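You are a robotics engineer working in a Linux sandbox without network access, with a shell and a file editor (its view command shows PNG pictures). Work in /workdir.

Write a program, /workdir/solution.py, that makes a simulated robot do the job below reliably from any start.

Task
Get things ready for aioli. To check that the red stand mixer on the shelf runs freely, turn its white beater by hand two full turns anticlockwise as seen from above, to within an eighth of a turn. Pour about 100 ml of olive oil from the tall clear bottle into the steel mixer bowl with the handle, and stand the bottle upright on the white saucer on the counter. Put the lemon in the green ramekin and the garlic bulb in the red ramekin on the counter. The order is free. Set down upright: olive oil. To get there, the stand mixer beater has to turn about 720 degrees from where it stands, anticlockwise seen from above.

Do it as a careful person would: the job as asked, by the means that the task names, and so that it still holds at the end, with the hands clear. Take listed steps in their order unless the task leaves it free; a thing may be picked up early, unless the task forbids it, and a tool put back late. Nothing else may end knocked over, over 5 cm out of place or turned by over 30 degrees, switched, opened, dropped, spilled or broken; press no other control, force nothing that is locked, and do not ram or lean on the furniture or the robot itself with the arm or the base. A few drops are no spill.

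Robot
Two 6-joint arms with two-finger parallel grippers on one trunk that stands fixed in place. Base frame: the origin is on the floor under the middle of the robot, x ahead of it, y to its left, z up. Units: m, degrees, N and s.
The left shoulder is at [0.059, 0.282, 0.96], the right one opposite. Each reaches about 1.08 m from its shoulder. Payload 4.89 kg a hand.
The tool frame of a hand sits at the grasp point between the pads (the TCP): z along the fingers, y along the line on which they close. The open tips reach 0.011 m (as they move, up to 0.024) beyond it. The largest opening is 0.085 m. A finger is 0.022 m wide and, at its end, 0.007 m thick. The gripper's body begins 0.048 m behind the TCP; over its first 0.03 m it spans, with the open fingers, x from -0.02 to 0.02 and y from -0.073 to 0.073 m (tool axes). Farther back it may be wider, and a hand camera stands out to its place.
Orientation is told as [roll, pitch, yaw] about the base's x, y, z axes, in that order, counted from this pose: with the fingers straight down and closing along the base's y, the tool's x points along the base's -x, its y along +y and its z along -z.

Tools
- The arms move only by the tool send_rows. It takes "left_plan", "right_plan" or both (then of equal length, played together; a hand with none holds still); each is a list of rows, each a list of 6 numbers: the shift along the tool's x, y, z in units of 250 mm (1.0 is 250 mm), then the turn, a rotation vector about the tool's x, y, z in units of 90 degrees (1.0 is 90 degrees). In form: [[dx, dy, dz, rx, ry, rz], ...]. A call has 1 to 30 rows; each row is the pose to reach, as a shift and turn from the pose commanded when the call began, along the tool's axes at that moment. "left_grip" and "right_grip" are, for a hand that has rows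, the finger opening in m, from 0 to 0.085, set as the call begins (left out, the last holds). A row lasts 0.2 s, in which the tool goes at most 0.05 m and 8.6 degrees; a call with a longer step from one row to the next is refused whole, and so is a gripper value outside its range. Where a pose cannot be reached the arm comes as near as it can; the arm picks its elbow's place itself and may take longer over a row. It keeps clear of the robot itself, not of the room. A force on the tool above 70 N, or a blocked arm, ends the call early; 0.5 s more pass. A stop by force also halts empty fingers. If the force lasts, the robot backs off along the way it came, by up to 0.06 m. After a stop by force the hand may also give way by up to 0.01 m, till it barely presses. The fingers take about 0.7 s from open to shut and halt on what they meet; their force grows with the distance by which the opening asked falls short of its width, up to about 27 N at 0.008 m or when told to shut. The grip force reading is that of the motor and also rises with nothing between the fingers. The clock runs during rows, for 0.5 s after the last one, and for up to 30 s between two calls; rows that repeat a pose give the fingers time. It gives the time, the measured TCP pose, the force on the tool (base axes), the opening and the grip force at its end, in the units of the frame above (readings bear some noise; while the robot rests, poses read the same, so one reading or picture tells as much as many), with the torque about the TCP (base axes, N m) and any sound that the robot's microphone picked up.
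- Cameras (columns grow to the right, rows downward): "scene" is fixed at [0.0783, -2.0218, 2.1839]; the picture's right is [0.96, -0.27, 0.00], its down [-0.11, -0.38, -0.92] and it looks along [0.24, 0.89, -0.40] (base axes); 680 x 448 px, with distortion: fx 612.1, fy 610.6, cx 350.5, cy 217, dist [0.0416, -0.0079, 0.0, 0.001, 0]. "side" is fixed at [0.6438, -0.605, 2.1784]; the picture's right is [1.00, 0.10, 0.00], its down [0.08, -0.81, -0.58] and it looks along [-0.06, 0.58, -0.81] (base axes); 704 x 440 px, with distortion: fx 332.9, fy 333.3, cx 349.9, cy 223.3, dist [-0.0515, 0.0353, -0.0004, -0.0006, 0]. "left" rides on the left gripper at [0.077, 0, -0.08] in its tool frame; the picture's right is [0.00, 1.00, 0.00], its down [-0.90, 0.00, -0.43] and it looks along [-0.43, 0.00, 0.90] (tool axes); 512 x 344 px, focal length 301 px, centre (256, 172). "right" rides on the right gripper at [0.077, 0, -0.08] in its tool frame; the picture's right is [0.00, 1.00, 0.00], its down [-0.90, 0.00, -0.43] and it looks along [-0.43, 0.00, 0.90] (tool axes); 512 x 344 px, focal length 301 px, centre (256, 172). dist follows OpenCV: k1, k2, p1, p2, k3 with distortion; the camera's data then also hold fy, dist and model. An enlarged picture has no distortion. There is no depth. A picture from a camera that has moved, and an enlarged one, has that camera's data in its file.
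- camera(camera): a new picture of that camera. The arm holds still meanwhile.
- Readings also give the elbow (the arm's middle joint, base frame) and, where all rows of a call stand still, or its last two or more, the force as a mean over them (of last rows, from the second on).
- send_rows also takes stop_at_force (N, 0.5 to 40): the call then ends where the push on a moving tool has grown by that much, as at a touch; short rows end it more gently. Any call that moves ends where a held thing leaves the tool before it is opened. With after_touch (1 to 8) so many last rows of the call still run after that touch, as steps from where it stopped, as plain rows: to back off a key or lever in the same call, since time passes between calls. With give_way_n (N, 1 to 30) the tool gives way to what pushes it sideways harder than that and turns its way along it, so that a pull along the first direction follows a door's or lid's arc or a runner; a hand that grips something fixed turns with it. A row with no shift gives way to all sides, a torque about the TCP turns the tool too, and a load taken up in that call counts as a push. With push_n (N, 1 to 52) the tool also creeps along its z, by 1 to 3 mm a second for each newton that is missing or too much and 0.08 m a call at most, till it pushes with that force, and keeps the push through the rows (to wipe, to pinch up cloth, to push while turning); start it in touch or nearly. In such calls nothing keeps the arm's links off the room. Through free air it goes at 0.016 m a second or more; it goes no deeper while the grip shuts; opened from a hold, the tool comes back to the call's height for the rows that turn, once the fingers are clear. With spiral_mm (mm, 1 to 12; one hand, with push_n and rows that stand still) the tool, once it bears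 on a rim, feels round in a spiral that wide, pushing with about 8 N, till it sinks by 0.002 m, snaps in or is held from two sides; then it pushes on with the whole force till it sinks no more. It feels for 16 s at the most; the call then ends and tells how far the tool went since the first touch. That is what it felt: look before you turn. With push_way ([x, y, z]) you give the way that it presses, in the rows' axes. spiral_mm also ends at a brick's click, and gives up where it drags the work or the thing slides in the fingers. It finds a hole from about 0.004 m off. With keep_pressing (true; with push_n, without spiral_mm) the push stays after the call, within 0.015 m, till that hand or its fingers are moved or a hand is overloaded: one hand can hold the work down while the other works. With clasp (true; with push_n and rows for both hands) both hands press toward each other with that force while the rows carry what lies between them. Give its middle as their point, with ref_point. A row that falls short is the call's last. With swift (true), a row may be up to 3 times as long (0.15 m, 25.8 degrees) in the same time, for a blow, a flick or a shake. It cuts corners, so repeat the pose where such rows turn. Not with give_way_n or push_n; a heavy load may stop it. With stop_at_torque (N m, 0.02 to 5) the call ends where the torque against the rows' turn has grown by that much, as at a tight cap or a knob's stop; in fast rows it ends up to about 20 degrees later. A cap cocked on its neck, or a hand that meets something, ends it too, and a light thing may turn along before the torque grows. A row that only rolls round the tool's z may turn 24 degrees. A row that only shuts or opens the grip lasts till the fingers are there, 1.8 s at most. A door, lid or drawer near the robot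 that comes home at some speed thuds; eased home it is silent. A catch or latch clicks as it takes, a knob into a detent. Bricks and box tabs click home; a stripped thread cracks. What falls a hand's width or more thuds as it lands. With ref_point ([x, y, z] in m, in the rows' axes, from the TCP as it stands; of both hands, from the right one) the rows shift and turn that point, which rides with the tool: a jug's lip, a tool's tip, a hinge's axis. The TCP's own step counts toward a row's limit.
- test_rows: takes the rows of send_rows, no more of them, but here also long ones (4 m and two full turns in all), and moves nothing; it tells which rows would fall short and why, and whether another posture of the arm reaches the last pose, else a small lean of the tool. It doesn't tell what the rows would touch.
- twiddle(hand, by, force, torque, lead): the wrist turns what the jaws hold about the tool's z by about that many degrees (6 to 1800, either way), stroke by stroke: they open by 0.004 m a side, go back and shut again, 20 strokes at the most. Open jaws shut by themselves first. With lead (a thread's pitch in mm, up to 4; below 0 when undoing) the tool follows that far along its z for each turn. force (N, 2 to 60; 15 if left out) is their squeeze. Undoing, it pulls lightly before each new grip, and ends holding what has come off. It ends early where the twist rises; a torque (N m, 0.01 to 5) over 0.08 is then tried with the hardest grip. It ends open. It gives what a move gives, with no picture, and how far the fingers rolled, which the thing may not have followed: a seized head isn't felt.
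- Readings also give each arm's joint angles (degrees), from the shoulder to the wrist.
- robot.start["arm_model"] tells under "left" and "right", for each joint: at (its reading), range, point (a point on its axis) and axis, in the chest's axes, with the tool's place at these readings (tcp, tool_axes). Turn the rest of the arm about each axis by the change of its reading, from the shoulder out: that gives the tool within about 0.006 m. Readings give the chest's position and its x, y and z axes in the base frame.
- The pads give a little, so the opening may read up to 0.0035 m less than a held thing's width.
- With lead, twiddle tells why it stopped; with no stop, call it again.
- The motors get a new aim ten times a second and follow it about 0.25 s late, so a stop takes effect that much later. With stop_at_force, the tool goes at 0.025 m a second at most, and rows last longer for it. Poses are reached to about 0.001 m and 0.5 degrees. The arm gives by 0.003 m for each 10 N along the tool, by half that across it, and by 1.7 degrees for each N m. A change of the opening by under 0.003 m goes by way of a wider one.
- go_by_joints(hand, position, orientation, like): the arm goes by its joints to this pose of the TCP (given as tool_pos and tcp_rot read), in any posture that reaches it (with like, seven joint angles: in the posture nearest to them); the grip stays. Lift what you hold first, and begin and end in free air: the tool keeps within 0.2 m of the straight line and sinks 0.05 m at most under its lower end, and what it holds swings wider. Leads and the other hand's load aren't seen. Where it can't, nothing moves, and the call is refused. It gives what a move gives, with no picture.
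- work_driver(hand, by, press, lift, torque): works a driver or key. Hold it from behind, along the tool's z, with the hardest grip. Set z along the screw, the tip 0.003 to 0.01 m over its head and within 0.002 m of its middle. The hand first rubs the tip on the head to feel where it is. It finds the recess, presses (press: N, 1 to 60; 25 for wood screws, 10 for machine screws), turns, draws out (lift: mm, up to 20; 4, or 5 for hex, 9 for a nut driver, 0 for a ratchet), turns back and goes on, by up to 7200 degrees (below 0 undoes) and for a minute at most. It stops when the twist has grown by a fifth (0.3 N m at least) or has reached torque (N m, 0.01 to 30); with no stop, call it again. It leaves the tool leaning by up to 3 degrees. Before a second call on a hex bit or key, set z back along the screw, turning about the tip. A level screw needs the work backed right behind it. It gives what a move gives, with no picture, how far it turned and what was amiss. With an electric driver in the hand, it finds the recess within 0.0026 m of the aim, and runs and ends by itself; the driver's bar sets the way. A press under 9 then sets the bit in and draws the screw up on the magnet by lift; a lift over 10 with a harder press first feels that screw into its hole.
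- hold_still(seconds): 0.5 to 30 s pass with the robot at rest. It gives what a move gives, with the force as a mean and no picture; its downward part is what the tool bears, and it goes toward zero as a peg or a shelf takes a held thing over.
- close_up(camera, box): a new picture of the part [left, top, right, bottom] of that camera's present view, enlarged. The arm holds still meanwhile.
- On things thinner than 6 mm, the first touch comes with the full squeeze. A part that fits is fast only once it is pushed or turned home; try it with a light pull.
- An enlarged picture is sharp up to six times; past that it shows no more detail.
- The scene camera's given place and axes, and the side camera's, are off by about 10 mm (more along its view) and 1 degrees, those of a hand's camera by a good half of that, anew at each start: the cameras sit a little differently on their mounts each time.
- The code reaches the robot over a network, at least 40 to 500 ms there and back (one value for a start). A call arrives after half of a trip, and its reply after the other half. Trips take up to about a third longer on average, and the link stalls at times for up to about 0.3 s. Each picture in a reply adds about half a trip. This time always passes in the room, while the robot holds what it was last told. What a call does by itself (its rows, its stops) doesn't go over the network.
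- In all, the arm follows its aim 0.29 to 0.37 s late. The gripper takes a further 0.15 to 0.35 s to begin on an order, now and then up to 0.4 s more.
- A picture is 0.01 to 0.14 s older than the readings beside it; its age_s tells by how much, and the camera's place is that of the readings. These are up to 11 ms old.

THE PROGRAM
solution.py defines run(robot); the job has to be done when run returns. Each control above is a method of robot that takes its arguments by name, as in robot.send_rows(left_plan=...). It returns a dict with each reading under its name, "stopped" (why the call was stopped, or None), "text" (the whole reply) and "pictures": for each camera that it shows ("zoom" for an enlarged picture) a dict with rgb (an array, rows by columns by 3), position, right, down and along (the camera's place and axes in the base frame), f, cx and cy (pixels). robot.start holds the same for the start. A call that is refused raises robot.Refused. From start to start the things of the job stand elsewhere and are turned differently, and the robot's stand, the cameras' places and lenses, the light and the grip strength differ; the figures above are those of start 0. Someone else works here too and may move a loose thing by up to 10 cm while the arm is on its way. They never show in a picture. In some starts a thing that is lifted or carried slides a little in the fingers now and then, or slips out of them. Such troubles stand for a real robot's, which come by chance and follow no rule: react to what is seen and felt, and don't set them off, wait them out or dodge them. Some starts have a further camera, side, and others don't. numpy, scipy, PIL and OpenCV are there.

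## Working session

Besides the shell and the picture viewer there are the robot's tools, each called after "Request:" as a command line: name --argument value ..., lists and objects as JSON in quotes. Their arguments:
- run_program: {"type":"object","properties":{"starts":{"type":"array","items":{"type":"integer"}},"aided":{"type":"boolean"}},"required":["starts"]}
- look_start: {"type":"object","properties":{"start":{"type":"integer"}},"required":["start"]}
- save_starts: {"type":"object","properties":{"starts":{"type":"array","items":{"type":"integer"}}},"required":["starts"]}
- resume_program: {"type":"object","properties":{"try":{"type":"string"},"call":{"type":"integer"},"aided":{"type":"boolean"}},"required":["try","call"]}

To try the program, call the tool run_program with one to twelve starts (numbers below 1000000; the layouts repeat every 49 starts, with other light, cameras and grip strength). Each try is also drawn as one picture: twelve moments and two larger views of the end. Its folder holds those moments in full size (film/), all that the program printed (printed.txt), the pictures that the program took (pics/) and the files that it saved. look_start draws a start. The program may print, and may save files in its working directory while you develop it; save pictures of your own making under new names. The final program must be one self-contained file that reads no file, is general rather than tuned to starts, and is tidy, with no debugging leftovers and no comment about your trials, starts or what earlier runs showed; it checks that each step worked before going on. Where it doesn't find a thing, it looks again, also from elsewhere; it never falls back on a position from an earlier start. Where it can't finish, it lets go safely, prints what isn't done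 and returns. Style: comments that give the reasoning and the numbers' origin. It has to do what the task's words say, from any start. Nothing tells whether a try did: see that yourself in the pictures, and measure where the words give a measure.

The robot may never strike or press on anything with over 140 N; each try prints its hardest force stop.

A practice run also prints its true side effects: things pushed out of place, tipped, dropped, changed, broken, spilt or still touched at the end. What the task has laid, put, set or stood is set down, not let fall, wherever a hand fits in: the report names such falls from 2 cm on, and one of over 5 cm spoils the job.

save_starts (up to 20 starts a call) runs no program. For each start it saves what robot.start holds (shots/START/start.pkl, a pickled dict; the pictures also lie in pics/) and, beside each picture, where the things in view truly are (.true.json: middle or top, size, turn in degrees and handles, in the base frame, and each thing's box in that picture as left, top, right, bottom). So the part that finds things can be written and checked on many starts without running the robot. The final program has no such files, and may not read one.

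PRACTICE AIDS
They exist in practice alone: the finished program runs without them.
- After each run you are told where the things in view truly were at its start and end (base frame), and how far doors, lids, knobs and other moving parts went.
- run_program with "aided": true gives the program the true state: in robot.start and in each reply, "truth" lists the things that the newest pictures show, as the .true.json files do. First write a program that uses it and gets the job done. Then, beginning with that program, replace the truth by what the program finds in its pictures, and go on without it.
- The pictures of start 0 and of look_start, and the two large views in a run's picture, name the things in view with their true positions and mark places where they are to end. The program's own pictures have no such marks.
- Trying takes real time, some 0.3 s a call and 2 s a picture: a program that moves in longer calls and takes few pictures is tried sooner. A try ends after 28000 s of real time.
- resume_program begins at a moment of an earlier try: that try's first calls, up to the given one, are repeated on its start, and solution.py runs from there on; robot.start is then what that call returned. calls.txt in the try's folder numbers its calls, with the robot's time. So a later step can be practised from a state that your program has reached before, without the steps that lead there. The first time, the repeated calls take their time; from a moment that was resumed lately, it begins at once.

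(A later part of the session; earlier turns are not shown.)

```bash
cd /workdir/dev; ls; wc -l parts/*.py; cat build.sh; cat parts/p1_geometry.py
```

```text
__pycache__
aid.py
aided.py
build.sh
collect.py
data.py
edit.py
exp1.py
exp2.py
exp3.py
exp4.py
exp5.py
fake.py
kin0.py
m1.py
m2.py
offline.py
ortho.py
ortho2.py
parts
sheet.py
spy.py
t1.py
things_data.py
util.py
  370 parts/p1_geometry.py
  322 parts/p2_vision.py
  185 parts/p3_driver.py
  704 parts/p4_job.py
 1581 total
cd /workdir; cat dev/parts/p1_geometry.py dev/parts/p2_vision.py dev/parts/p3_driver.py dev/parts/p4_job.py "$@" > solution.py
"""Get things ready for aioli.

The kitchen's furniture is known by its measures, but not where the robot stands in it, nor
where the loose things are: both are found in the pictures. Every move is planned with a
model of the arms against that furniture and those things, so either arm may do any step.

Units are m, N, s and radians. "Base" is the robot's frame. "Room" has its origin on the floor
under the beater's axis, u into the tiled wall and v to the left along it.
"""
import cv2
import numpy as np
from scipy import ndimage
from scipy.spatial.transform import Rotation

rad = np.radians
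UP = np.array([0.0, 0.0, 1.0])
HANDS = ("left", "right")


class Stuck(Exception):
    """A step cannot go on as planned."""


def unit(v):
    return v / np.linalg.norm(v, axis=-1, keepdims=True)


def dot(a, b):
    return np.einsum("...i,...i->...", a, b)


def level(angle):
    """Horizontal unit vectors at these headings."""
    angle = np.asarray(angle, float)
    return np.stack([np.cos(angle), np.sin(angle), np.zeros_like(angle)], -1)


def turn(axis, angle):
    """Rotation matrices about a unit axis."""
    vector = np.asarray(axis, float) * np.asarray(angle, float)[..., None]
    return Rotation.from_rotvec(vector.reshape(-1, 3)).as_matrix().reshape(vector.shape + (3,))


def tool_axes(y, z):
    """Tool orientations from the closing line y and the fingers' direction z."""
    y, z = np.broadcast_arrays(y, z)
    return np.stack([np.cross(y, z), y, z], -1)


def mesh(*values):
    """All combinations of the values, as one flat array for each."""
    return [m.ravel() for m in np.meshgrid(*values, indexing="ij")]


def wrap(angle, period=2 * np.pi):
    return (angle + period / 2) % period - period / 2


# ------------------------------------------------------------------------------- the arms
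# Link lengths from robot.start["arm_model"]. The formulas are those of the right arm; the left
# is its mirror image in y.
SHOULDER = np.array([0.06, -0.42, 0.96])
UPPER_ARM, FOREARM, WRIST_ASIDE, WRIST_AHEAD, WRIST_TO_TCP = 0.425, 0.392, 0.134, 0.1, 0.242
MIRROR = {"right": np.array([1.0, 1.0, 1.0]), "left": np.array([1.0, -1.0, 1.0])}
FINGERS_DOWN = np.diag([-1.0, 1.0, -1.0])
# The joints' ranges less a margin. The elbow and the fifth joint also keep off their straight
# positions, so that rows of tool poses lead the arm through one and the same posture.
JOINT_LOW = rad([-160, -85, 10, -58, 16, -167])
JOINT_HIGH = rad([160, 104, 158, 265, 149, 167])
# How far a joint's turn moves the hand, roughly (m per radian): the measure of a path's length.
JOINT_WEIGHT = np.array([0.7, 0.7, 0.55, 0.3, 0.3, 0.15])
OPEN = 0.085
CAMERA_IN_TOOL = np.array([0.077, 0.0, -0.08])
CAMERA_AXES = np.array([(0, 1, 0), (-0.9028, 0, -0.43), (-0.43, 0, 0.9028)])  # right, down, along


def forward(hand, q):
    """TCP positions, tool axes and the links (as capsules: end, end, radius) for joints q."""
    q1, q2, q3, q4, q5, q6 = np.moveaxis(np.asarray(q, float), -1, 0)
    out, aside = level(q1), level(q1 + np.pi / 2)

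    def leaning(angle):
        return np.sin(angle)[..., None] * out + np.cos(angle)[..., None] * UP

    shoulder = SHOULDER + 0 * out
    elbow = shoulder + UPPER_ARM * leaning(q2)
    wrist1 = elbow + FOREARM * leaning(q2 + q3)
    ahead = leaning(q2 + q3 - q4 + np.pi / 2)
    wrist2 = wrist1 + WRIST_ASIDE * aside
    wrist3 = wrist2 + WRIST_AHEAD * ahead
    z = np.cos(q5)[..., None] * aside + np.sin(q5)[..., None] * np.cross(aside, ahead)
    y = np.sin(q6)[..., None] * ahead + np.cos(q6)[..., None] * np.cross(ahead, z)
    # Radii of the housings as seen in the pictures, with 5 mm to spare.
    links = [(shoulder - 0.14 * UP, shoulder + 0.01 * UP, 0.07),
             (shoulder, shoulder + 0.15 * aside, 0.07),
             (shoulder + 0.138 * aside, elbow + 0.138 * aside, 0.058),
             (elbow + 0.15 * aside, elbow + 0.01 * aside, 0.068),
             (elbow + 0.007 * aside, wrist1 + 0.007 * aside, 0.048),
             (wrist1 - 0.025 * aside, wrist2, 0.048),
             (wrist2 - 0.025 * ahead, wrist3, 0.048),
             (wrist3 - 0.025 * z, wrist3 + 0.14 * z, 0.046)]
    m = MIRROR[hand]
    return ((wrist3 + WRIST_TO_TCP * z) * m, tool_axes(y * m * m[1], z * m),
            [(a * m, b * m, r) for a, b, r in links])


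def inverse(hand, p, axes):
    """Joints for tool poses, in the elbow-up posture of the start; NaN where there are none."""
    m = MIRROR[hand]
    y, z = axes[..., 1] * m * m[1], axes[..., 2] * m
    reach = p * m - WRIST_TO_TCP * z - SHOULDER
    with np.errstate(invalid="ignore", divide="ignore"):
        q1 = (np.arctan2(reach[..., 1], reach[..., 0])
              - np.arcsin(WRIST_ASIDE / np.hypot(reach[..., 0], reach[..., 1])))
        out, aside = level(q1), level(q1 + np.pi / 2)
        q5 = np.arccos(dot(z, aside))
        pitch = np.arctan2(-dot(z, out), -z[..., 2])
        ahead = np.cos(pitch)[..., None] * out - np.sin(pitch)[..., None] * UP
        q6 = np.arctan2(dot(y, ahead), dot(y, np.cross(ahead, z)))
        reach = reach - WRIST_AHEAD * ahead
        r, h = dot(reach, out), reach[..., 2]
        q3 = np.arccos((r * r + h * h - UPPER_ARM ** 2 - FOREARM ** 2) / (2 * UPPER_ARM * FOREARM))
        q2 = np.arctan2(r, h) - np.arctan2(FOREARM * np.sin(q3), UPPER_ARM + FOREARM * np.cos(q3))
    middle = (JOINT_LOW[3] + JOINT_HIGH[3]) / 2
    q = np.stack([wrap(q1), q2, q3, wrap(q2 + q3 - pitch - middle) + middle, q5, q6], -1)
    q[~np.all((q >= JOINT_LOW) & (q <= JOINT_HIGH), -1)] = np.nan
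    return q


def finger_reach(opening):
    """How far the tips stand beyond the TCP: 11 mm open, 24 mm shut, on an arc between."""
    return 0.024 - 0.013 * (opening / OPEN) ** 2


def hand_balls(opening):
    """The gripper as balls (x, y, z, radius) in the tool frame."""
    half, tip = opening / 2, finger_reach(opening)
    balls = [(0, 0, -0.085, 0.04),  # palm
             (0.086, 0, -0.095, 0.019), (0.06, 0, -0.11, 0.012),  # camera and its stalk
             (-0.042, 0, -0.095, 0.027)]  # the box on the back of the hand
    for s in (-1, 1):
        balls += [(0, s * (0.03 + 0.55 * half), -0.063, 0.023),  # knuckle
                  (0, s * (half + 0.014), tip - 0.048, 0.016)]
        # A finger's end is 22 by 7 mm: small balls along its two edges.
        balls += [(x, s * (half + r), tip - back, r) for x in (-0.0075, 0.0075)
                  for back, r in ((0.0035, 0.0035), (0.013, 0.004), (0.024, 0.0055))]
    return np.array(balls)


def to_segment(points, a, b):
    """Distances from points to segments."""
    along = b - a
    t = np.clip(dot(points - a, along) / np.maximum(dot(along, along), 1e-12), 0, 1)
    off = points - a - t[..., None] * along
    return np.sqrt(dot(off, off))


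# ---------------------------------------------------------------------------- the kitchen
# Measures of the fixed furniture in the room frame, triangulated from hand-camera pictures.
COUNTER_Z = 0.87
COUNTER_U = (-0.42, 0.26)
SINKS = [(-0.25, -0.045, -0.255, -0.015), (-0.27, 0.095, -1.075, -0.465)]  # u, u, v, v
SHELF_U, SHELF_Z = -0.063, 1.344
BAY_V = (-0.283, 0.23)
ROOM_BOXES = np.array([  # u, u, v, v, z, z
    (COUNTER_U[0], 1, -3, 1, 0, COUNTER_Z),  # the counter comes first
    (COUNTER_U[1], 1, -3, 1, 0, 3),  # tiled wall
    (-3, 1, 0.30, 1, 0, 3),  # window wall with its frames
    (-3, 0.1, 0.265, 1, 0.985, 1.09),  # sill and window handle
    (SHELF_U, 1, -3, 1, SHELF_Z, 1.39),  # lowest shelf board
    (SHELF_U, 1, -3, BAY_V[0], SHELF_Z, 3), (SHELF_U, 1, BAY_V[1], 1, SHELF_Z, 3),
    (SHELF_U, 1, -3, 1, 1.84, 3), (0.075, 1, -3, 1, SHELF_Z, 3),  # around the mixer's bay
    (-0.115, 1, -0.115, 0.115, 1.385, 1.43),  # the mixer's foot
    (-0.045, 1, -0.06, 0.06, 1.605, 1.8), (-0.115, 1, -0.06, 0.06, 1.65, 1.8),  # head, handle
    (-0.05, 1, 0.12, 0.23, 1.39, 1.445),  # its plug
    (0.03, 1, -0.283, -0.09, 1.39, 1.5),  # the spare bowl beside it
    (-0.12, 1, -1.4, -1.1, 0, 1.06)])  # soap and sponge
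ROOM_RODS = [  # end, end, radius
    ((0.05, 0.117, 0.87), (0.05, 0.117, 1.13), 0.062),  # paper towels
    ((-0.046, -0.135, 0.87), (-0.046, -0.135, 0.925), 0.026),  # drinking water tap
    ((-0.046, -0.135, 0.92), (-0.046, -0.135, 1.05), 0.013),
    ((-0.055, -0.135, 1.06), (-0.085, -0.135, 1.082), 0.018),
    ((-0.105, -0.135, 1.082), (-0.135, -0.135, 1.06), 0.018),
    ((-0.145, -0.135, 1.05), (-0.145, -0.135, 0.985), 0.015),
    ((-0.046, -0.135, 0.92), (-0.046, -0.19, 0.92), 0.016),  # its lever
    ((-0.046, -0.187, 0.92), (-0.046, -0.2, 1.01), 0.009),
    ((0.2, -0.79, 0.87), (0.2, -0.79, 1.2), 0.04),  # mixer tap
    ((0.2, -0.79, 0.93), (0.2, -0.87, 1.0), 0.035),
    ((0.2, -0.79, 1.2), (0.03, -0.79, 1.2), 0.05),
    ((0.012, -0.79, 1.2), (0.012, -0.79, 1.06), 0.025)]
# The robot's own table and camera mast, in the base frame.
TABLE = np.array([(-0.16, 0.2, -0.57, 0.57, 0, 0.81)])
MAST = [((-0.1, 0, 0.8), (-0.1, 0, 1.5), 0.05), ((-0.07, 0, 1.55), (-0.02, 0, 1.54), 0.09)]

# The loose things, all taken as round about an upright axis.
BOTTLE_PROFILE = np.array([  # height over its foot, radius
    (0.0, 0.0345), (0.105, 0.0345), (0.125, 0.031), (0.145, 0.027), (0.165, 0.023),
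    (0.183, 0.018), (0.195, 0.013), (0.238, 0.013), (0.24, 0.017), (0.257, 0.016),
    (0.262, 0.004), (0.305, 0.004)])
BOTTLE_HEIGHT = BOTTLE_PROFILE[-1, 0]
BOWL_RADIUS, BOWL_RIM_Z = 0.1, 1.02
SAUCER_RADIUS, SAUCER_RIM_Z, SAUCER_FLOOR_Z = 0.088, 0.895, 0.883
RAMEKIN_RADIUS, RAMEKIN_RIM_Z, RAMEKIN_FLOOR_Z = 0.046, 0.922, 0.881
FRUIT_SIZE = {"lemon": (0.084, 0.058, 0.057), "garlic": (0.056, 0.056, 0.051)}
RAMEKIN_WALL = [((0.0435, 0.87), (0.0435, 0.9195), 0.003)]
SECTIONS = {  # strokes (radius, z) to (radius, z) with a thickness, turned about the axis
    "bottle": [((0, 0.87), (0, 0.98), 0.035), ((0, 0.98), (0, 1.03), 0.027),
               ((0, 1.03), (0, 1.12), 0.018), ((0, 1.12), (0, 1.172), 0.006)],
    "bowl": [((0.06, 0.88), (0.095, 0.95), 0.004), ((0.095, 0.95), (0.1, 1.017), 0.004),
             ((0.12, 0.945), (0.125, 0.99), 0.012)],  # the handle, wherever it points
    "saucer": [((0, 0.88), (0.083, 0.889), 0.006)],
    "green ramekin": RAMEKIN_WALL, "red ramekin": RAMEKIN_WALL,
    "lemon": [((0, 0.899), (0.013, 0.899), 0.029)],
    "garlic": [((0, 0.888), (0, 0.894), 0.028)]}


def to_boxes(points, boxes):
    """Distance from points to the nearest of some boxes (below 0 inside)."""
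    nearest = np.inf
    x, y, z = (np.ascontiguousarray(points[..., i]) for i in range(3))
    for x0, x1, y0, y1, z0, z1 in boxes:
        dx, dy, dz = np.maximum(x0 - x, x - x1), np.maximum(y0 - y, y - y1), np.maximum(z0 - z, z - z1)
        outside = np.sqrt(np.maximum(dx, 0) ** 2 + np.maximum(dy, 0) ** 2 + np.maximum(dz, 0) ** 2)
        nearest = np.minimum(nearest, outside + np.minimum(np.maximum(np.maximum(dx, dy), dz), 0))
    return nearest


class World:
    """What is known so far: the room's place, the things' places and the state of the arms."""

    def __init__(self):
        self.origin, self.yaw = np.zeros(3), 0.0
        self.doubt = 0.03  # how far off the room's place is while it rests on the first pictures
        self.things = {}  # name: the point on the counter under its middle
        self.joints = {}
        self.opening = dict.fromkeys(HANDS, OPEN)
        self.load = dict.fromkeys(HANDS)  # balls, in the tool frame, of what a hand holds
        self.mounts = {}  # how each hand's camera sits off its given place
        self.surveyed = False

    def stand_at(self, stand):
        """Take the robot to stand at (u, v) in the room, with that heading."""
        self.yaw = -stand[2]
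        self.origin = -turn(UP, self.yaw) @ (stand * [1, 1, 0])

    def to_room(self, p):
        return (p - self.origin) @ turn(UP, self.yaw)

    def to_base(self, p):
        return np.asarray(p, float) @ turn(UP, self.yaw).T + self.origin

    def distance(self, points, skip=()):
        """Distance from points to the furniture and to the things that are not skipped."""
        room = self.to_room(points)
        d = to_boxes(room, ROOM_BOXES[1:])
        for a, b, r in ROOM_RODS + ([] if "beater" in skip else [(1.5 * UP, 1.56 * UP, 0.06)]):
            d = np.minimum(d, to_segment(room, np.array(a), np.array(b)) - r)
        d -= self.doubt
        if "counter" not in skip:
            d = np.minimum(d, to_boxes(room, ROOM_BOXES[:1]))
        if not self.surveyed and "unknown" not in skip:
            # Until the tall things are found, they may stand anywhere on the counter.
            d = np.minimum(d, to_boxes(room, [(COUNTER_U[0] - self.doubt, 1, -3, 1, 0, COUNTER_Z + BOTTLE_HEIGHT)]))
        for name, at in self.things.items():
            if name not in skip:
                flat = np.stack([np.hypot(points[..., 0] - at[0], points[..., 1] - at[1]),
                                 points[..., 2] - at[2] + COUNTER_Z], -1)
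                for a, b, r in SECTIONS[name]:
                    d = np.minimum(d, to_segment(flat, np.array(a), np.array(b)) - r)
        return d

    def body(self, hand):
        """Capsules around an arm as it stands, with its hand and load."""
        p, axes, links = forward(hand, self.joints[hand])
        balls = [(0, y, z, 0.035) for y in (-0.045, 0.045) for z in (-0.06, -0.01)] + [(0.07, 0, -0.095, 0.035)]
        if self.load[hand] is not None:
            balls += list(self.load[hand])
        return links + [(p + axes @ b[:3], p + axes @ b[:3], b[3]) for b in map(np.array, balls)]

    def to_robot(self, points, hand):
        """Distance from points to the robot's table, its mast and the arm other than this."""
        d = to_boxes(points, TABLE)
        for a, b, r in MAST + self.body(other(hand)):
            d = np.minimum(d, to_segment(points, np.asarray(a), np.asarray(b)) - r)
        return d

    def gap(self, hand, q, skip=(), opening=None, load=False):
        """For each set of joints, how near the arm, hand and load come to anything (-1: no pose)."""
        q = np.asarray(q, float)
        flat = q.reshape(-1, 6)
        result = np.full(len(flat), -1.0)
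        valid = np.flatnonzero(~np.isnan(flat[:, 0]))
        balls = hand_balls(self.opening[hand] if opening is None else opening)
        load = self.load[hand] if load is False else load
        if load is not None:
            balls = np.vstack([balls, load])
        for i in range(0, len(valid), 400):  # in portions that fit the processor's cache
            p, axes, links = forward(hand, flat[valid[i:i + 400]])
            centres, radii = [], []
            for (a, b, r), count in zip(links[2:], (7, 3, 9, 4, 4, 5)):
                centres.append(a[:, None] + np.linspace(0, 1, count)[:, None] * (b - a)[:, None])
                radii += [r] * count
            centres.append(p[:, None] + balls[:, :3] @ np.swapaxes(axes, 1, 2))
            centres, radii = np.concatenate(centres, 1), np.concatenate([radii, balls[:, 3]])
            d = np.minimum(self.distance(centres, skip), self.to_robot(centres, hand)) - radii
            # The arm against itself: from the wrist on (ball 19) against the trunk and the upper
            # arm, and from the last wrist link on (ball 27) against the forearm.
            for link, first in ((0, 19), (1, 19), (2, 23), (4, 28)):
                a, b, r = links[link]
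                own = to_segment(centres[:, first:], a[:, None], b[:, None]) - r - radii[first:]
                d[:, first:] = np.minimum(d[:, first:], own)
            result[valid[i:i + 400]] = d.min(1)
        return result.reshape(q.shape[:-1])


def other(hand):
    return "left" if hand == "right" else "right"


def find_path(start, goal, is_free, draw, weight, rng):
    """A polyline through free states (RRT-Connect, then shortened), or None."""

    def line(a, b):
        count = int(np.linalg.norm((b - a) * weight) / 0.012) + 2
        return a + np.linspace(0, 1, count)[1:, None] * (b - a)

    def grow(tree, target, limit):
        nodes, parents = tree
        near = int(np.argmin(np.linalg.norm((np.array(nodes) - target) * weight, axis=1)))
        states = line(nodes[near], target)
        free = is_free(states[:limit])
        count = len(free) if free.all() else int(np.argmin(free))
        if count:
            nodes.append(states[count - 1])
            parents.append(near)
        return count, count == len(states)

    def branch(tree):
        chain, i = [], len(tree[0]) - 1
        while i >= 0:
            chain.append(tree[0][i])
            i = tree[1][i]
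        return chain

    if is_free(line(start, goal)).all():
        return np.array([start, goal])
    trees = ([start], [-1]), ([goal], [-1])
    for attempt in range(700):
        this, that = trees[attempt % 2], trees[1 - attempt % 2]
        if grow(this, draw(), 20)[0] and grow(that, this[0][-1], None)[1]:
            break
    else:
        return None
    path = branch(trees[0])[::-1] + branch(trees[1])[1:]
    for _ in range(40):
        if len(path) < 3:
            break
        i, j = np.sort(rng.choice(len(path) - 1, 2, replace=False))
        a, b = (path[k] + rng.random() * (path[k + 1] - path[k]) for k in (i, j))
        if is_free(line(a, b)).all():
            path = path[:i + 1] + [a, b] + path[j + 1:]


def densify(path, weight):
    """The states along a polyline, some 4 mm apart."""
    length = np.concatenate([[0], np.cumsum(np.linalg.norm(np.diff(path, axis=0) * weight, axis=1))])
    s = np.linspace(0, length[-1], int(length[-1] / 0.004) + 2)
    return np.stack([np.interp(s, length, column) for column in path.T], -1)
```

```bash
cd /workdir/dev; cat parts/p3_driver.py
```

```text
# --------------------------------------------------------------------------------- moving
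FREE_GAP = 0.03  # kept from everything on the way through free air
# An idle arm leans back, its hand short of the counter and its camera on it.
RESTING = rad([0, -48, 115, 107, 90, 0])


class Driver:
    """Moves the arms and keeps the world's record of them up to date."""

    def __init__(self, robot, world):
        self.robot, self.world = robot, world
        self.rng = np.random.default_rng(0)
        self.readings = {}
        self.note(robot.start)
        # Rows count from the pose last commanded, not from the measured one.
        self.commanded = {hand: self.pose(hand) for hand in HANDS}
        self.rest = {}
        world.opening = {hand: min(self.width(hand), OPEN) for hand in HANDS}

    def note(self, reply):
        self.readings.update(reply)
        for hand in HANDS:
            self.world.joints[hand] = rad(np.delete(self.readings[hand + "_joint angles"], 2))
        return reply

    def pose(self, hand):
        rotation = Rotation.from_euler("xyz", self.readings[hand + "_tcp_rot"], degrees=True)
        return np.array(self.readings[hand + "_tool_pos"]), rotation.as_matrix() @ FINGERS_DOWN

    def width(self, hand):
        return self.readings[hand + "_gripper_width"]

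    def send(self, hand, positions, axes, **options):
        """Play tool poses as rows. Returns why they were stopped, or None."""
        for i in range(0, len(positions), 30):
            p0, axes0 = self.commanded[hand]
            p, a = positions[i:i + 30], axes[i:i + 30]
            rows = np.hstack([(p - p0) @ axes0 / 0.25,
                              Rotation.from_matrix(axes0.T @ a).as_rotvec() / (np.pi / 2)])
            try:
                reply = self.note(self.robot.send_rows(**{hand + "_plan": rows.tolist()}, **options))
            except self.robot.Refused as refusal:
                raise Stuck(f"a move was refused: {refusal}") from refusal
            self.commanded[hand] = p[-1], a[-1]
            reached, reached_axes = self.pose(hand)
            # The bottle's weight bends the arm by 2 mm and half a degree; more is a changed command.
            if (reply["stopped"] or np.linalg.norm(reached - p[-1]) > 0.005
                    or Rotation.from_matrix(a[-1].T @ reached_axes).magnitude() > rad(2)):
                self.commanded[hand] = reached, reached_axes
            if reply["stopped"]:
                return reply["stopped"]
        return None

    def follow(self, hand, positions, axes, pace=1.0, **options):
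        """Go along closely spaced poses, at a share of the top pace, easing in and out."""
        p0, axes0 = self.commanded[hand]
        t = np.linspace(0, 1, 400)[:, None]  # straight to the first of them
        swing = Rotation.from_matrix(axes0.T @ axes[0]).as_rotvec()
        positions = np.vstack([p0 + t * (positions[0] - p0), positions])
        axes = np.vstack([axes0 @ Rotation.from_rotvec(t * swing).as_matrix(), axes])
        angles = Rotation.from_matrix(np.swapaxes(axes[:-1], 1, 2) @ axes[1:]).magnitude()
        # A row may go 0.05 m and 8.6 degrees; the rest is left for the spacing of the poses.
        steps = np.maximum(np.linalg.norm(np.diff(positions, axis=0), axis=1) / 0.04, angles / rad(6.5))
        length = np.concatenate([[0], np.cumsum(steps)]) / pace
        count = int(np.ceil(length[-1])) + 2
        share = np.cumsum(np.minimum(np.minimum(np.arange(count), np.arange(count)[::-1]) + 0.5, 2))
        rows = np.searchsorted(length, length[-1] * share / share[-1] - 1e-9)
        rows[-1] = len(positions) - 1
        return self.send(hand, positions[rows], axes[rows], **options)

    def line(self, hand, p, axes=None, pace=1.0, **options):
        """Go straight to a pose. Returns why it was stopped, or None."""
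        return self.follow(hand, p[None], (self.commanded[hand][1] if axes is None else axes)[None], pace, **options)

    def shift(self, hand, by, pace=1.0, **options):
        return self.line(hand, self.commanded[hand][0] + by, None, pace, **options)

    def grip(self, hand, opening):
        """Set the fingers and wait for them: they take up to 0.75 s to begin and 0.7 s to travel."""
        p, axes = self.commanded[hand]
        self.send(hand, np.array([p] * 6), np.array([axes] * 6), **{hand + "_grip": float(opening)})
        self.world.opening[hand] = float(np.clip(self.width(hand), 0, OPEN))
        return self.width(hand)

    def travel(self, hand, start, goal, joints_of, draw, weight, pace, skip=()):
        """Plan and go a free way between two states, which joints_of turns into joints."""
        ends = np.array([start, goal])
        at_ends = self.world.gap(hand, joints_of(ends), skip) - 0.004
        for margin in (FREE_GAP, 0.012):

            def is_free(states):
                # Where an end lies close to something, the gap may open up gradually.
                away = np.linalg.norm((states[:, None] - ends) * weight, axis=2)
                needed = np.minimum(margin, (at_ends + 0.1 * away).min(1))
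                return self.world.gap(hand, joints_of(states), skip) >= np.maximum(needed, -0.05)

            path = find_path(start, goal, is_free, draw, weight, self.rng)
            if path is not None:
                break
        else:
            raise Stuck(f"the {hand} arm finds no free way")
        q = joints_of(densify(path, weight))
        positions, axes, _ = forward(hand, q[~np.isnan(q[:, 0])])
        stopped = self.follow(hand, positions, axes, pace)
        if stopped:
            raise Stuck(stopped)
        if np.linalg.norm(self.pose(hand)[0] - positions[-1]) > 0.015:
            raise Stuck(f"the {hand} arm fell short of its goal")

    def go(self, hand, q, pace=1.0, skip=()):
        """Take a free way to these joints."""
        self.travel(hand, self.world.joints[hand], q, lambda states: states,
                    lambda: self.rng.uniform(JOINT_LOW, JOINT_HIGH), JOINT_WEIGHT, pace, skip)

    def withdraw(self, hand):
        """If a hand starts down among the things, draw it back level over the counter's edge."""
        p, axes = self.commanded[hand]
        way = p - np.arange(0, 0.2, 0.01)[:, None] * level(self.world.yaw)
        gap = self.world.gap(hand, inverse(hand, way, np.broadcast_to(axes, (len(way), 3, 3))))
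        if gap[0] < 0:
            self.grip(hand, 0.0)
            self.line(hand, way[np.argmax(np.minimum(gap, FREE_GAP))], pace=0.1)
            self.grip(hand, OPEN)

    def choose_rests(self):
        """For each arm, the roomy posture nearest to the usual resting one."""
        for hand in HANDS:
            q = RESTING + self.rng.normal(0, 1, (600, 6)) * np.linspace(0, 0.4, 600)[:, None]
            q = np.clip(q, JOINT_LOW, JOINT_HIGH)
            cost = np.linalg.norm((q - RESTING) * JOINT_WEIGHT, axis=1) - 10 * np.minimum(self.world.gap(hand, q), 0.05)
            self.rest[hand] = q[np.argmin(cost)]

    def park(self, hand):
        if np.abs(self.world.joints[hand] - self.rest[hand]).max() > rad(3):
            self.go(hand, self.rest[hand])

    def gap_alone(self, hand, q, *args, **options):
        """The gap for these joints once the other arm is at rest."""
        idle = other(hand)
        kept, self.world.joints[idle] = self.world.joints[idle], self.rest[idle]
        gaps = self.world.gap(hand, q, *args, **options)
        self.world.joints[idle] = kept
        return gaps

    def viewpoint(self, hand, target, size, distance, elevation, skip=(), unlike=()):
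        """(cost, joints) of the best place to look at a ball of this size around a target from.

        distance and elevation are ranges for the camera; unlike are earlier places of a camera,
        from whose lines of sight this one should differ.
        """
        count = 8000
        rise = rad(self.rng.uniform(*elevation, count))[:, None]
        back = np.cos(rise) * level(self.rng.uniform(-np.pi, np.pi, count)) + np.sin(rise) * UP
        eye = target + self.rng.uniform(*distance, count)[:, None] * back
        y = unit(np.cross(back, self.rng.normal(size=(count, 3))))
        # The angle from the fingers' direction to the middle of what they, or a fruit, leave free of the picture.
        aim = rad(17 if self.world.load[hand] is None else 8)
        axes = tool_axes(y, -np.cos(aim) * back - np.sin(aim) * np.cross(y, back))
        q = inverse(hand, eye - axes @ CAMERA_IN_TOOL, axes)
        keep = np.flatnonzero(~np.isnan(q[:, 0]))[:1500]
        if not len(keep):
            return np.inf, None
        q, eye, back = q[keep], eye[keep], back[keep]
        alone = self.world.load[other(hand)] is None  # else the other arm stays where it is
        gap = (self.gap_alone if alone else self.world.gap)(hand, q)
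        t = np.linspace(0.15, 0.85, 12)
        sight = eye[:, None] + t[:, None] * (target - eye)[:, None]
        clear = self.world.distance(sight, tuple(skip) + ("unknown",))
        if not alone:
            clear = np.minimum(clear, self.world.to_robot(sight, hand))
        hidden = np.clip(1 - (clear / (size * t)).min(1), 0, 2)
        cost = (0.5 * np.linalg.norm((q - self.world.joints[hand]) * JOINT_WEIGHT, axis=1) + strain(q)
                + hidden + 20 * np.maximum(0.04 - gap, 0) + np.linalg.norm(eye - target, axis=1))
        for earlier in unlike:
            cost += 2 * np.maximum(rad(35) - np.arccos(np.clip(back @ unit(earlier - target), -1, 1)), 0)
        cost[gap < 0.02] = np.inf
        return cost.min(), q[np.argmin(cost)]


def strain(q):
    """A cost that is 0 in the middle of the joints' ranges and reaches 0.3 at an end."""
    room = np.minimum(q - JOINT_LOW, JOINT_HIGH - q).min(-1)
    return np.nan_to_num(0.3 * np.maximum(1 - room / rad(20), 0), nan=9)
```

```bash
cd /workdir/dev; sed -n 1,360p parts/p4_job.py
```

```text
# -------------------------------------------------------------------------------- the job
# For each thing: the height of its middle, the radius of a ball around it, and the likeness from which
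# on it counts as found (between that of a clear view and that of the best look-alike in the kitchen).
SIGHTS = {"saucer": (0.89, 0.09, 0.55), "lemon": (0.898, 0.045, 0.5), "green ramekin": (0.91, 0.05, 0.5),
          "red ramekin": (0.91, 0.05, 0.5), "bowl": (0.98, 0.11, 0.55), "garlic": (0.893, 0.035, 0.66),
          "bottle": (1.0, 0.1, 0.62)}
MOVED = 0.12  # someone may move a thing by 0.1 m
UNMOVED = 0.012  # two looks at a thing agree better than this
FRUIT_WAIST = {"lemon": 0.0285, "garlic": 0.021}  # height over the counter at which the pads meet it
FRUIT_AHEAD = 0.005  # of the TCP: the tips then reach 13 mm past its widest part
HOVER, OVER_CUP = 0.09, 0.06  # how far from a grip, and from letting go, the last picture is taken
IN_CUP = {"lemon": YELLOW, "garlic": [(4.2, 0.0, -0.3), (6, 0.15, 0.02)]}  # white is duller down there
LEMON_SLOPE = rad(55)  # tipped so far, it is 67 mm across, and the ramekin 81 mm inside

BEATER_RADIUS = WING[:, 0].max()
BEATER_PUSH_Z = 1.553  # a fingertip (22 mm tall) at this height meets the top wire all along
STROKE_END = rad(316)
TIP_WIDTH = 0.016  # of the two shut fingers

GRIP_HEIGHT = 0.085  # over the bottle's foot: on its straight part, near its centre of mass
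LIFT = 0.07  # before and after carrying: its foot clears the saucer even if it has slid down by 0.04 m
OIL_WEIGHT = 0.00091 * 9.81  # N per ml
OIL_WANTED = 100
SAFE_TILT = rad(55)  # the oil begins to run at about 95 degrees
POUR_TILT = rad(110)  # past 104 degrees the bottle's shoulder drains, however little is left
FLOW, FLOW_DOUBT = 3.8, 0.6  # ml/s through the spout at that tilt, by weight
TIPPING_TIME = 1.5  # s of full flow that tipping in and out again is worth
WEIGHT_NOISE = 0.16  # N, of the mean force over one second
# The spout's height at each tilt: as low as lets the bottle's shoulder clear the bowl's rim.
SPOUT_Z = (rad([55, 75, 95, 115]), [1.21, 1.14, 1.085, 1.055])


def stroke_path(angles):
    """Where the fingertips' middle goes (ahead, aside of the axis) to bring a wing to these angles.

    The angles count anticlockwise from the fingers' direction. Up to 180 degrees the side of the
    finger sweeps the wing's outer wire along; from there on its end pushes the wing away, first
    with its right corner and past 270 degrees with its left one.
    """
    wing = np.stack([np.cos(angles), np.sin(angles)], -1)
    behind = WIRE_RADIUS * np.stack([np.sin(angles), -np.cos(angles)], -1)
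    sweep = BEATER_RADIUS * wing + [0.014, WIRE_RADIUS + TIP_WIDTH / 2]
    corner = np.interp(angles, rad([255, 285]), [TIP_WIDTH / 2, -TIP_WIDTH / 2])
    radius = np.interp(angles, rad([255, 285]), [0.038, 0.029])
    push = radius[:, None] * wing + behind + corner[:, None] * [0, 1]
    return np.where((angles <= np.pi)[:, None], sweep, push)


def bottle_axes(heading, pitch, lean=(0.0, 0.0)):
    """Tool axes that hold the bottle from the side, camera below, the fingers pitched down.

    lean tilts the bottle's top by an angle that is split into ahead and to the left.
    """
    tipped = Rotation.from_rotvec(np.reshape(np.asarray(lean) @ [[0, 1, 0], [-1, 0, 0]], (-1, 3))).as_matrix()
    upright = tool_axes(np.array([0.0, 1.0, 0.0]), np.array([np.cos(pitch), 0, -np.sin(pitch)]))
    return turn(UP, heading) @ tipped.reshape(np.shape(lean)[:-1] + (3, 3)) @ upright


def side_grip(foot, heading):
    """The TCP on a standing bottle: a little short of its axis, so that the palm stays clear of the glass."""
    return foot + GRIP_HEIGHT * UP - 0.003 * level(heading)


def bottle_poses(states, pitch):
    """TCP and tool axes for states of the held bottle: (x, y, z, heading, lean ahead, lean left)."""
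    return states[..., :3], bottle_axes(states[..., 3], pitch, states[..., 4:])


def bottle_state(p, axes, pitch):
    """The state of the held bottle for a TCP and tool axes."""
    whole = axes @ bottle_axes(0.0, pitch).T
    heading = np.arctan2(whole[1, 0] - whole[0, 1], whole[0, 0] + whole[1, 1])
    x, y, _ = Rotation.from_matrix(turn(UP, -heading) @ whole).as_rotvec()
    return np.array([*p, heading, y, -x])


def bottle_balls(pitch):
    """The held bottle as balls in the tool frame."""
    heights = np.array([0.03, 0.065, 0.1, 0.135, 0.17, 0.205, 0.245, 0.275, 0.3])
    radii = [0.04, 0.037, 0.037, 0.032, 0.025, 0.017, 0.019, 0.008, 0.008]
    return np.column_stack([np.outer(heights - GRIP_HEIGHT, UP) @ bottle_axes(0.0, pitch), radii])


def pour_states(bowl, heading, swing, short, tilt):
    """States with the spout over the bowl, short of its middle, tilted swing to the heading's left."""
    heading, swing, short, tilt = np.broadcast_arrays(heading, swing, short, tilt)
    toward = level(heading + swing)
    spout = bowl * [1, 1, 0] - short[..., None] * toward + np.interp(tilt, *SPOUT_Z)[..., None] * UP
    along = np.sin(tilt)[..., None] * toward + np.cos(tilt)[..., None] * UP
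    return np.concatenate([spout - (BOTTLE_HEIGHT - GRIP_HEIGHT) * along,
                           heading[..., None], tilt[..., None] * level(swing)[..., :2]], -1)


def merit(gap, q, enough):
    """How good a run of poses (first axis) is: its least gap, up to enough, less its strain."""
    return np.minimum(gap.min(0), enough) - 0.02 * strain(q).max(0)


class Cook:
    """The steps of the job."""

    def __init__(self, robot):
        self.robot = robot
        self.world = World()
        self.arms = Driver(robot, self.world)
        self.finger_views = {hand: [] for hand in HANDS}
        self.lemon_heading = 0.0
        self.turned = None  # the beater's angle in the room, counted on through the turns
        self.beater_goal = None
        self.held = None  # (hand, name, TCP, tool axes) of the last grip, until it lets go
        self.pitch = 0.0  # of the fingers on the bottle
        self.weighings, self.flow, self.run_time = [], FLOW, 0.0

    # ------------------------------------------------------------------------- looking
    def picture(self, hand, reply=None):
        """A hand camera's view. The first ones with open fingers also tell how the camera is mounted."""
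        view = View((reply or self.robot.camera(camera=hand))["pictures"][hand], self.world, hand)
        views = self.finger_views[hand]
        if len(views) < 6 and self.arms.width(hand) > OPEN - 0.001:
            views.append(view)
            if len(views) % 2 == 0:
                self.world.mounts[hand] = find_mount(views)
                for earlier in views:
                    earlier.mount(self.world.mounts[hand])
        return view

    def look(self, target, size, distance, elevation, hands, skip=(), unlike=()):
        """Bring a hand's camera to a good place and take a picture of the target; None if there is no such place."""
        options = {hand: self.arms.viewpoint(hand, target, size, distance, elevation, skip, unlike) for hand in hands}
        hand = min(options, key=lambda h: options[h][0])
        if not np.isfinite(options[hand][0]):
            return None
        if self.world.load[other(hand)] is None:
            self.arms.park(other(hand))
        self.arms.go(hand, options[hand][1])
        return self.picture(hand)

    def look_at(self, name, hands, earlier=(), wider=0.0):
        height, size, _ = SIGHTS[name]
        target, unlike = self.world.things[name] * [1, 1, 0] + height * UP, [view.eye for view in earlier]
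        # The fingers leave some 17 degrees free around the aim, which sets the least distance.
        nearest = min(max(0.22, 3.6 * (size + wider)), 0.5)
        elevation = (20, 60) if name == "bottle" else (45, 90)
        return (self.look(target, size, (nearest, nearest + 0.14), elevation, hands, (name,), unlike)
                or self.look(target, size, (nearest, 0.8), (15, 90), hands, (name,), unlike))

    def counter(self, step):
        """A grid of places on the part of the counter that an arm may reach."""
        u, v = np.meshgrid(np.arange(-0.4, 0.25, step), np.arange(-1.05, 0.29, step))
        return self.world.to_base(np.stack([u, v, 0 * u + COUNTER_Z], -1))

    def survey(self, hands, views=()):
        """Add pictures to these until every part of the counter is in two of them."""
        views, cells = list(views), self.counter(0.04) + 0.03 * UP
        untried = np.ones(cells.shape[:2])
        for _ in range(9):
            count = sum((view.project(cells)[1] & (np.linalg.norm(cells - view.eye, axis=-1) < 0.8) for view in views),
                        np.zeros(untried.shape, int))
            lacking = ndimage.gaussian_filter(np.choose(np.minimum(count, 2), [1.0, 0.3, 0.0]), 2.5, mode="constant")
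            best = np.unravel_index(np.argmax(lacking * untried), untried.shape)
            if lacking[best] < 0.17:
                break
            untried[np.linalg.norm(cells - cells[best], axis=-1) < 0.1] = 0
            view = self.look(cells[best], 0.1, (0.42, 0.6), (50, 90), hands)
            views += [view] if view else []
        return views

    def search(self, name, views, places):
        """(likeness, place and heading) of a thing, among the places that nothing else takes up."""
        places = places.reshape(-1, 3)
        vacant = self.world.distance(places + 0.02 * UP, (name, "counter", "unknown")) > 0.008
        return find_thing(name, views, places[vacant]) if views and vacant.any() else (-1.0, np.append(places[0], 0))

    def record(self, name, at):
        self.world.things[name] = at[:3]
        if name == "lemon":
            self.lemon_heading = at[3]

    def recognise(self, name, views, within=np.inf):
        """Whether these pictures show the thing within so far of its last place; if so, note the new one."""
        last = self.world.things[name]
        near, at = find_thing(name, views, around(last, 0.01))
        # Most likely it has stayed, so a poorer likeness will do there.
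        near += 0.12 * (np.linalg.norm(at[:3] - last) < UNMOVED)
        best, at = max((near, at), self.search(name, views, around(last, MOVED)), key=lambda found: found[0])
        found = best > SIGHTS[name][2] and np.linalg.norm(at[:3] - last) < within
        if found:
            self.record(name, at)
        return found

    def locate(self, name, *hands):
        """Look for a thing where it was, then from farther off and other sides, then all over the counter."""
        views = []
        needed = 2 if name == "bottle" else 1  # one picture leaves the distance of clear glass in doubt
        for attempt in range(needed + 2 if name in self.world.things else 0):
            view = self.look_at(name, hands, views, MOVED * (attempt >= needed))
            views += [view] if view else []
            if view and len(views) >= needed and self.recognise(name, views[-2:]):
                return
        likeness, at = self.search(name, self.survey(hands), self.counter(0.01))
        self.record(name, at)
        if likeness < SIGHTS[name][2]:
            views = [view for view in [self.look_at(name, hands)] if view]
            if not (views and self.recognise(name, views)):
                del self.world.things[name]
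                raise Stuck(f"the {name} is nowhere to be seen on the counter")

    def approach(self, name, hand, go):
        """Call go, which plans and goes to a pose close to a thing, until a picture from there shows the thing in place.

        Returns the planned TCP and axes, the TCP shifted by what that last picture corrects.
        """
        trusted = False
        for _ in range(6):
            planned, heading = self.world.things[name], self.lemon_heading
            p, axes = go()
            if self.recognise(name, [self.picture(hand)], UNMOVED) or trusted:
                if abs(wrap(self.lemon_heading - heading, np.pi)) < rad(15):
                    return p + self.world.things[name] - planned, axes
            else:
                # Either it has been moved, or the hand or its load hides it from here.
                self.locate(name, hand)
                trusted = np.linalg.norm(self.world.things[name] - planned) < UNMOVED
        raise Stuck(f"the {name} does not stay where it is seen")

    def find_all(self):
        """Find the room, and then the things on the counter."""
        start = self.robot.start
        fixed = [View(picture, self.world) for camera, picture in start["pictures"].items() if camera not in HANDS]
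        views = [self.picture(hand, start) for hand in HANDS]
        stand = find_room(fixed + views)
        self.world.stand_at(stand)
        for hand in HANDS:
            self.arms.withdraw(hand)
        self.arms.choose_rests()
        views = self.survey(HANDS, views)
        self.world.stand_at(find_room(fixed + views, stand))
        self.world.doubt = 0.0
        self.arms.choose_rests()
        doubtful = []
        for name in SIGHTS:
            likeness, at = self.search(name, views, self.counter(0.01))
            self.record(name, at)
            # The arms come down among the tall things only once a look of its own has shown each.
            if likeness < SIGHTS[name][2] or name in ("bottle", "bowl"):
                doubtful.append(name)
        for name in doubtful:
            try:
                self.locate(name, *HANDS)
            except Stuck as trouble:
                print(trouble)
        self.world.surveyed = {"bottle", "bowl"} <= set(self.world.things)

    # ---------------------------------------------------------------------- the beater
    def beater_poses(self, heading, tips, drop=0.0):
        """Poses with level, shut fingers whose tips are at (ahead, aside) of the beater's axis."""
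        ahead, aside = level(heading), level(heading + np.pi / 2)
        p = (self.world.origin + (BEATER_PUSH_Z - drop) * UP
             + (tips[:, :1] - finger_reach(0)) * ahead + tips[:, 1:] * aside)
        return p, np.broadcast_to(tool_axes(aside, ahead), (len(p), 3, 3))

    def plan_beater(self):
        """The hand and heading that leave the most room all through a stroke."""
        tips = np.vstack([stroke_path(np.linspace(rad(105), STROKE_END, 12)), [(-0.09, 0.07), (-0.09, -0.04)]])
        best = (0.0, None, None)
        for hand in HANDS:
            for slant in rad(np.arange(-50, 51, 5)):
                heading = self.world.yaw + slant
                q = np.vstack([inverse(hand, *self.beater_poses(heading, tips)),
                               inverse(hand, *self.beater_poses(heading, np.array([[-0.16, 0]]), 0.04))])
                gap = self.arms.gap_alone(hand, q, ("beater",), 0.0)
                score = merit(gap, q, 0.03) + 0.1 * np.minimum(gap, 0.04).mean() - 0.002 * abs(slant)
                if gap.min() > 0.004 and score > best[0]:
                    best = score, hand, heading
        if best[1] is None:
            raise Stuck("neither arm reaches the beater")
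        return best[1:]

    def find_beater(self, hand):
        """Set the room's origin under the beater's axis, from two pictures taken from different sides."""
        views = []
        for _ in range(5):
            view = self.look(self.world.origin + 1.51 * UP, 0.06, (0.26, 0.36), (-10, 15), (hand,), ("beater",),
                             [view.eye for view in views])
            views += [view] if view else []
            if len(views) >= 2:
                likeness, at = find_thing("beater", views[-2:], around(self.world.origin, 0.05))
                if likeness > 0.55:
                    self.world.origin = at[:3]
                    return
        raise Stuck("the beater is not to be seen")

    def read_beater(self, hand):
        """The heading of the beater's frame in the room, up to half turns."""
        for _ in range(3):
            likeness, at = find_thing("beater", [self.picture(hand)], self.world.origin[None])
            if likeness > 0.5:
                return at[3] - self.world.yaw
        raise Stuck("the beater's angle cannot be read")

    def turn_beater(self):
        """Push the beater round with a fingertip, half a turn a stroke, and read its angle after each."""
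        self.find_beater(self.plan_beater()[0])
        hand, heading = self.plan_beater()
        self.arms.park(other(hand))
        self.arms.grip(hand, 0.0)
        (watch,), (axes,) = self.beater_poses(heading, np.array([[-0.16, 0]]), 0.04)
        self.arms.go(hand, inverse(hand, watch, axes))
        for _ in range(14):
            seen = self.read_beater(hand)
            # The frame looks the same every half turn; a stroke ends far nearer than that to its aim.
            self.turned = seen if self.turned is None else self.turned + wrap(seen - self.turned, np.pi)
            if self.beater_goal is None:
                self.beater_goal = self.turned + 4 * np.pi
            missing = self.beater_goal - self.turned
            if abs(missing) < rad(10):
                self.arms.grip(hand, OPEN)
                return f"the beater has turned {720 - np.degrees(missing):.0f} degrees"
            self.stroke(hand, heading, missing)
            self.arms.line(hand, watch, axes)
        raise Stuck("the beater does not follow the finger")

    def stroke(self, hand, heading, missing):
        """One push on the nearer wing, by at most the missing angle; mirrored if that is below 0."""
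        way = np.sign(missing)
        wing = wrap(way * (self.turned + self.world.yaw - heading) - rad(208), np.pi) + rad(208)
        end = min(STROKE_END, wing + abs(missing))
        angles = np.linspace(wing - rad(15), end, 300)
        tips = stroke_path(angles)
        if wing < np.pi:  # come in well to the side of the wire
            tips[:, 1] += 0.012 * np.clip(1 - (angles - angles[0]) / rad(20), 0, 1)
        ends = np.array([(-0.085, tips[0, 1]), (-0.085, tips[-1, 1])])
        (before, after), _ = self.beater_poses(heading, ends * [1, way])
        p, axes = self.beater_poses(heading, tips * [1, way])
        self.arms.line(hand, before, axes[0])
        # The beater takes under 2 N; much more means that the finger is on something else.
        stopped = self.arms.line(hand, p[0], stop_at_force=10) or self.arms.follow(hand, p, axes, stop_at_force=10)
        if stopped:
            at = (self.arms.pose(hand)[0] - self.world.origin) @ level(heading + np.pi / 2)
            after = self.beater_poses(heading, np.array([[-0.085, at]]))[0][0]
            end = max(wing, angles[np.argmin(np.linalg.norm(p - self.arms.pose(hand)[0], axis=1))])
        self.turned += way * (end - wing)
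        self.arms.line(hand, after, pace=0.5)

    # ---------------------------------------------------------------- lemon and garlic
    def plan_pick(self, hand, fruit, slant):
        """(merit, TCP, axes) of the best grip across the fruit, tilted by about the slant."""
        closing = (self.lemon_heading + rad([82, 90, 98, -82, -90, -98]) if fruit == "lemon"
                   else rad(np.arange(0, 360, 15)))
        closing, tilt, lean = mesh(closing, rad(np.arange(-60, 61, 10)), rad([-12, 0, 12]))
        y = level(closing)
        axes = turn(level(closing - np.pi / 2), lean) @ turn(y, tilt) @ tool_axes(y, -UP)
        p = self.world.things[fruit] + FRUIT_WAIST[fruit] * UP - FRUIT_AHEAD * axes[..., 2]
        way = np.concatenate([p - np.linspace(0, HOVER, 5)[:, None, None] * axes[..., 2], [p + HOVER * UP]])
        q = inverse(hand, way, np.broadcast_to(axes, way.shape + (3,)))
        # The tips come near the counter in any grip, so the things around count apart from it.
        gap = self.arms.gap_alone(hand, q, (fruit,), OPEN, None)
        around = self.arms.gap_alone(hand, q, (fruit, "counter"), OPEN, None)
        score = merit(np.where(gap < 0.002, -1, around), q, 0.03) - 0.008 * np.abs(tilt - slant) - 0.03 * np.abs(lean)
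```

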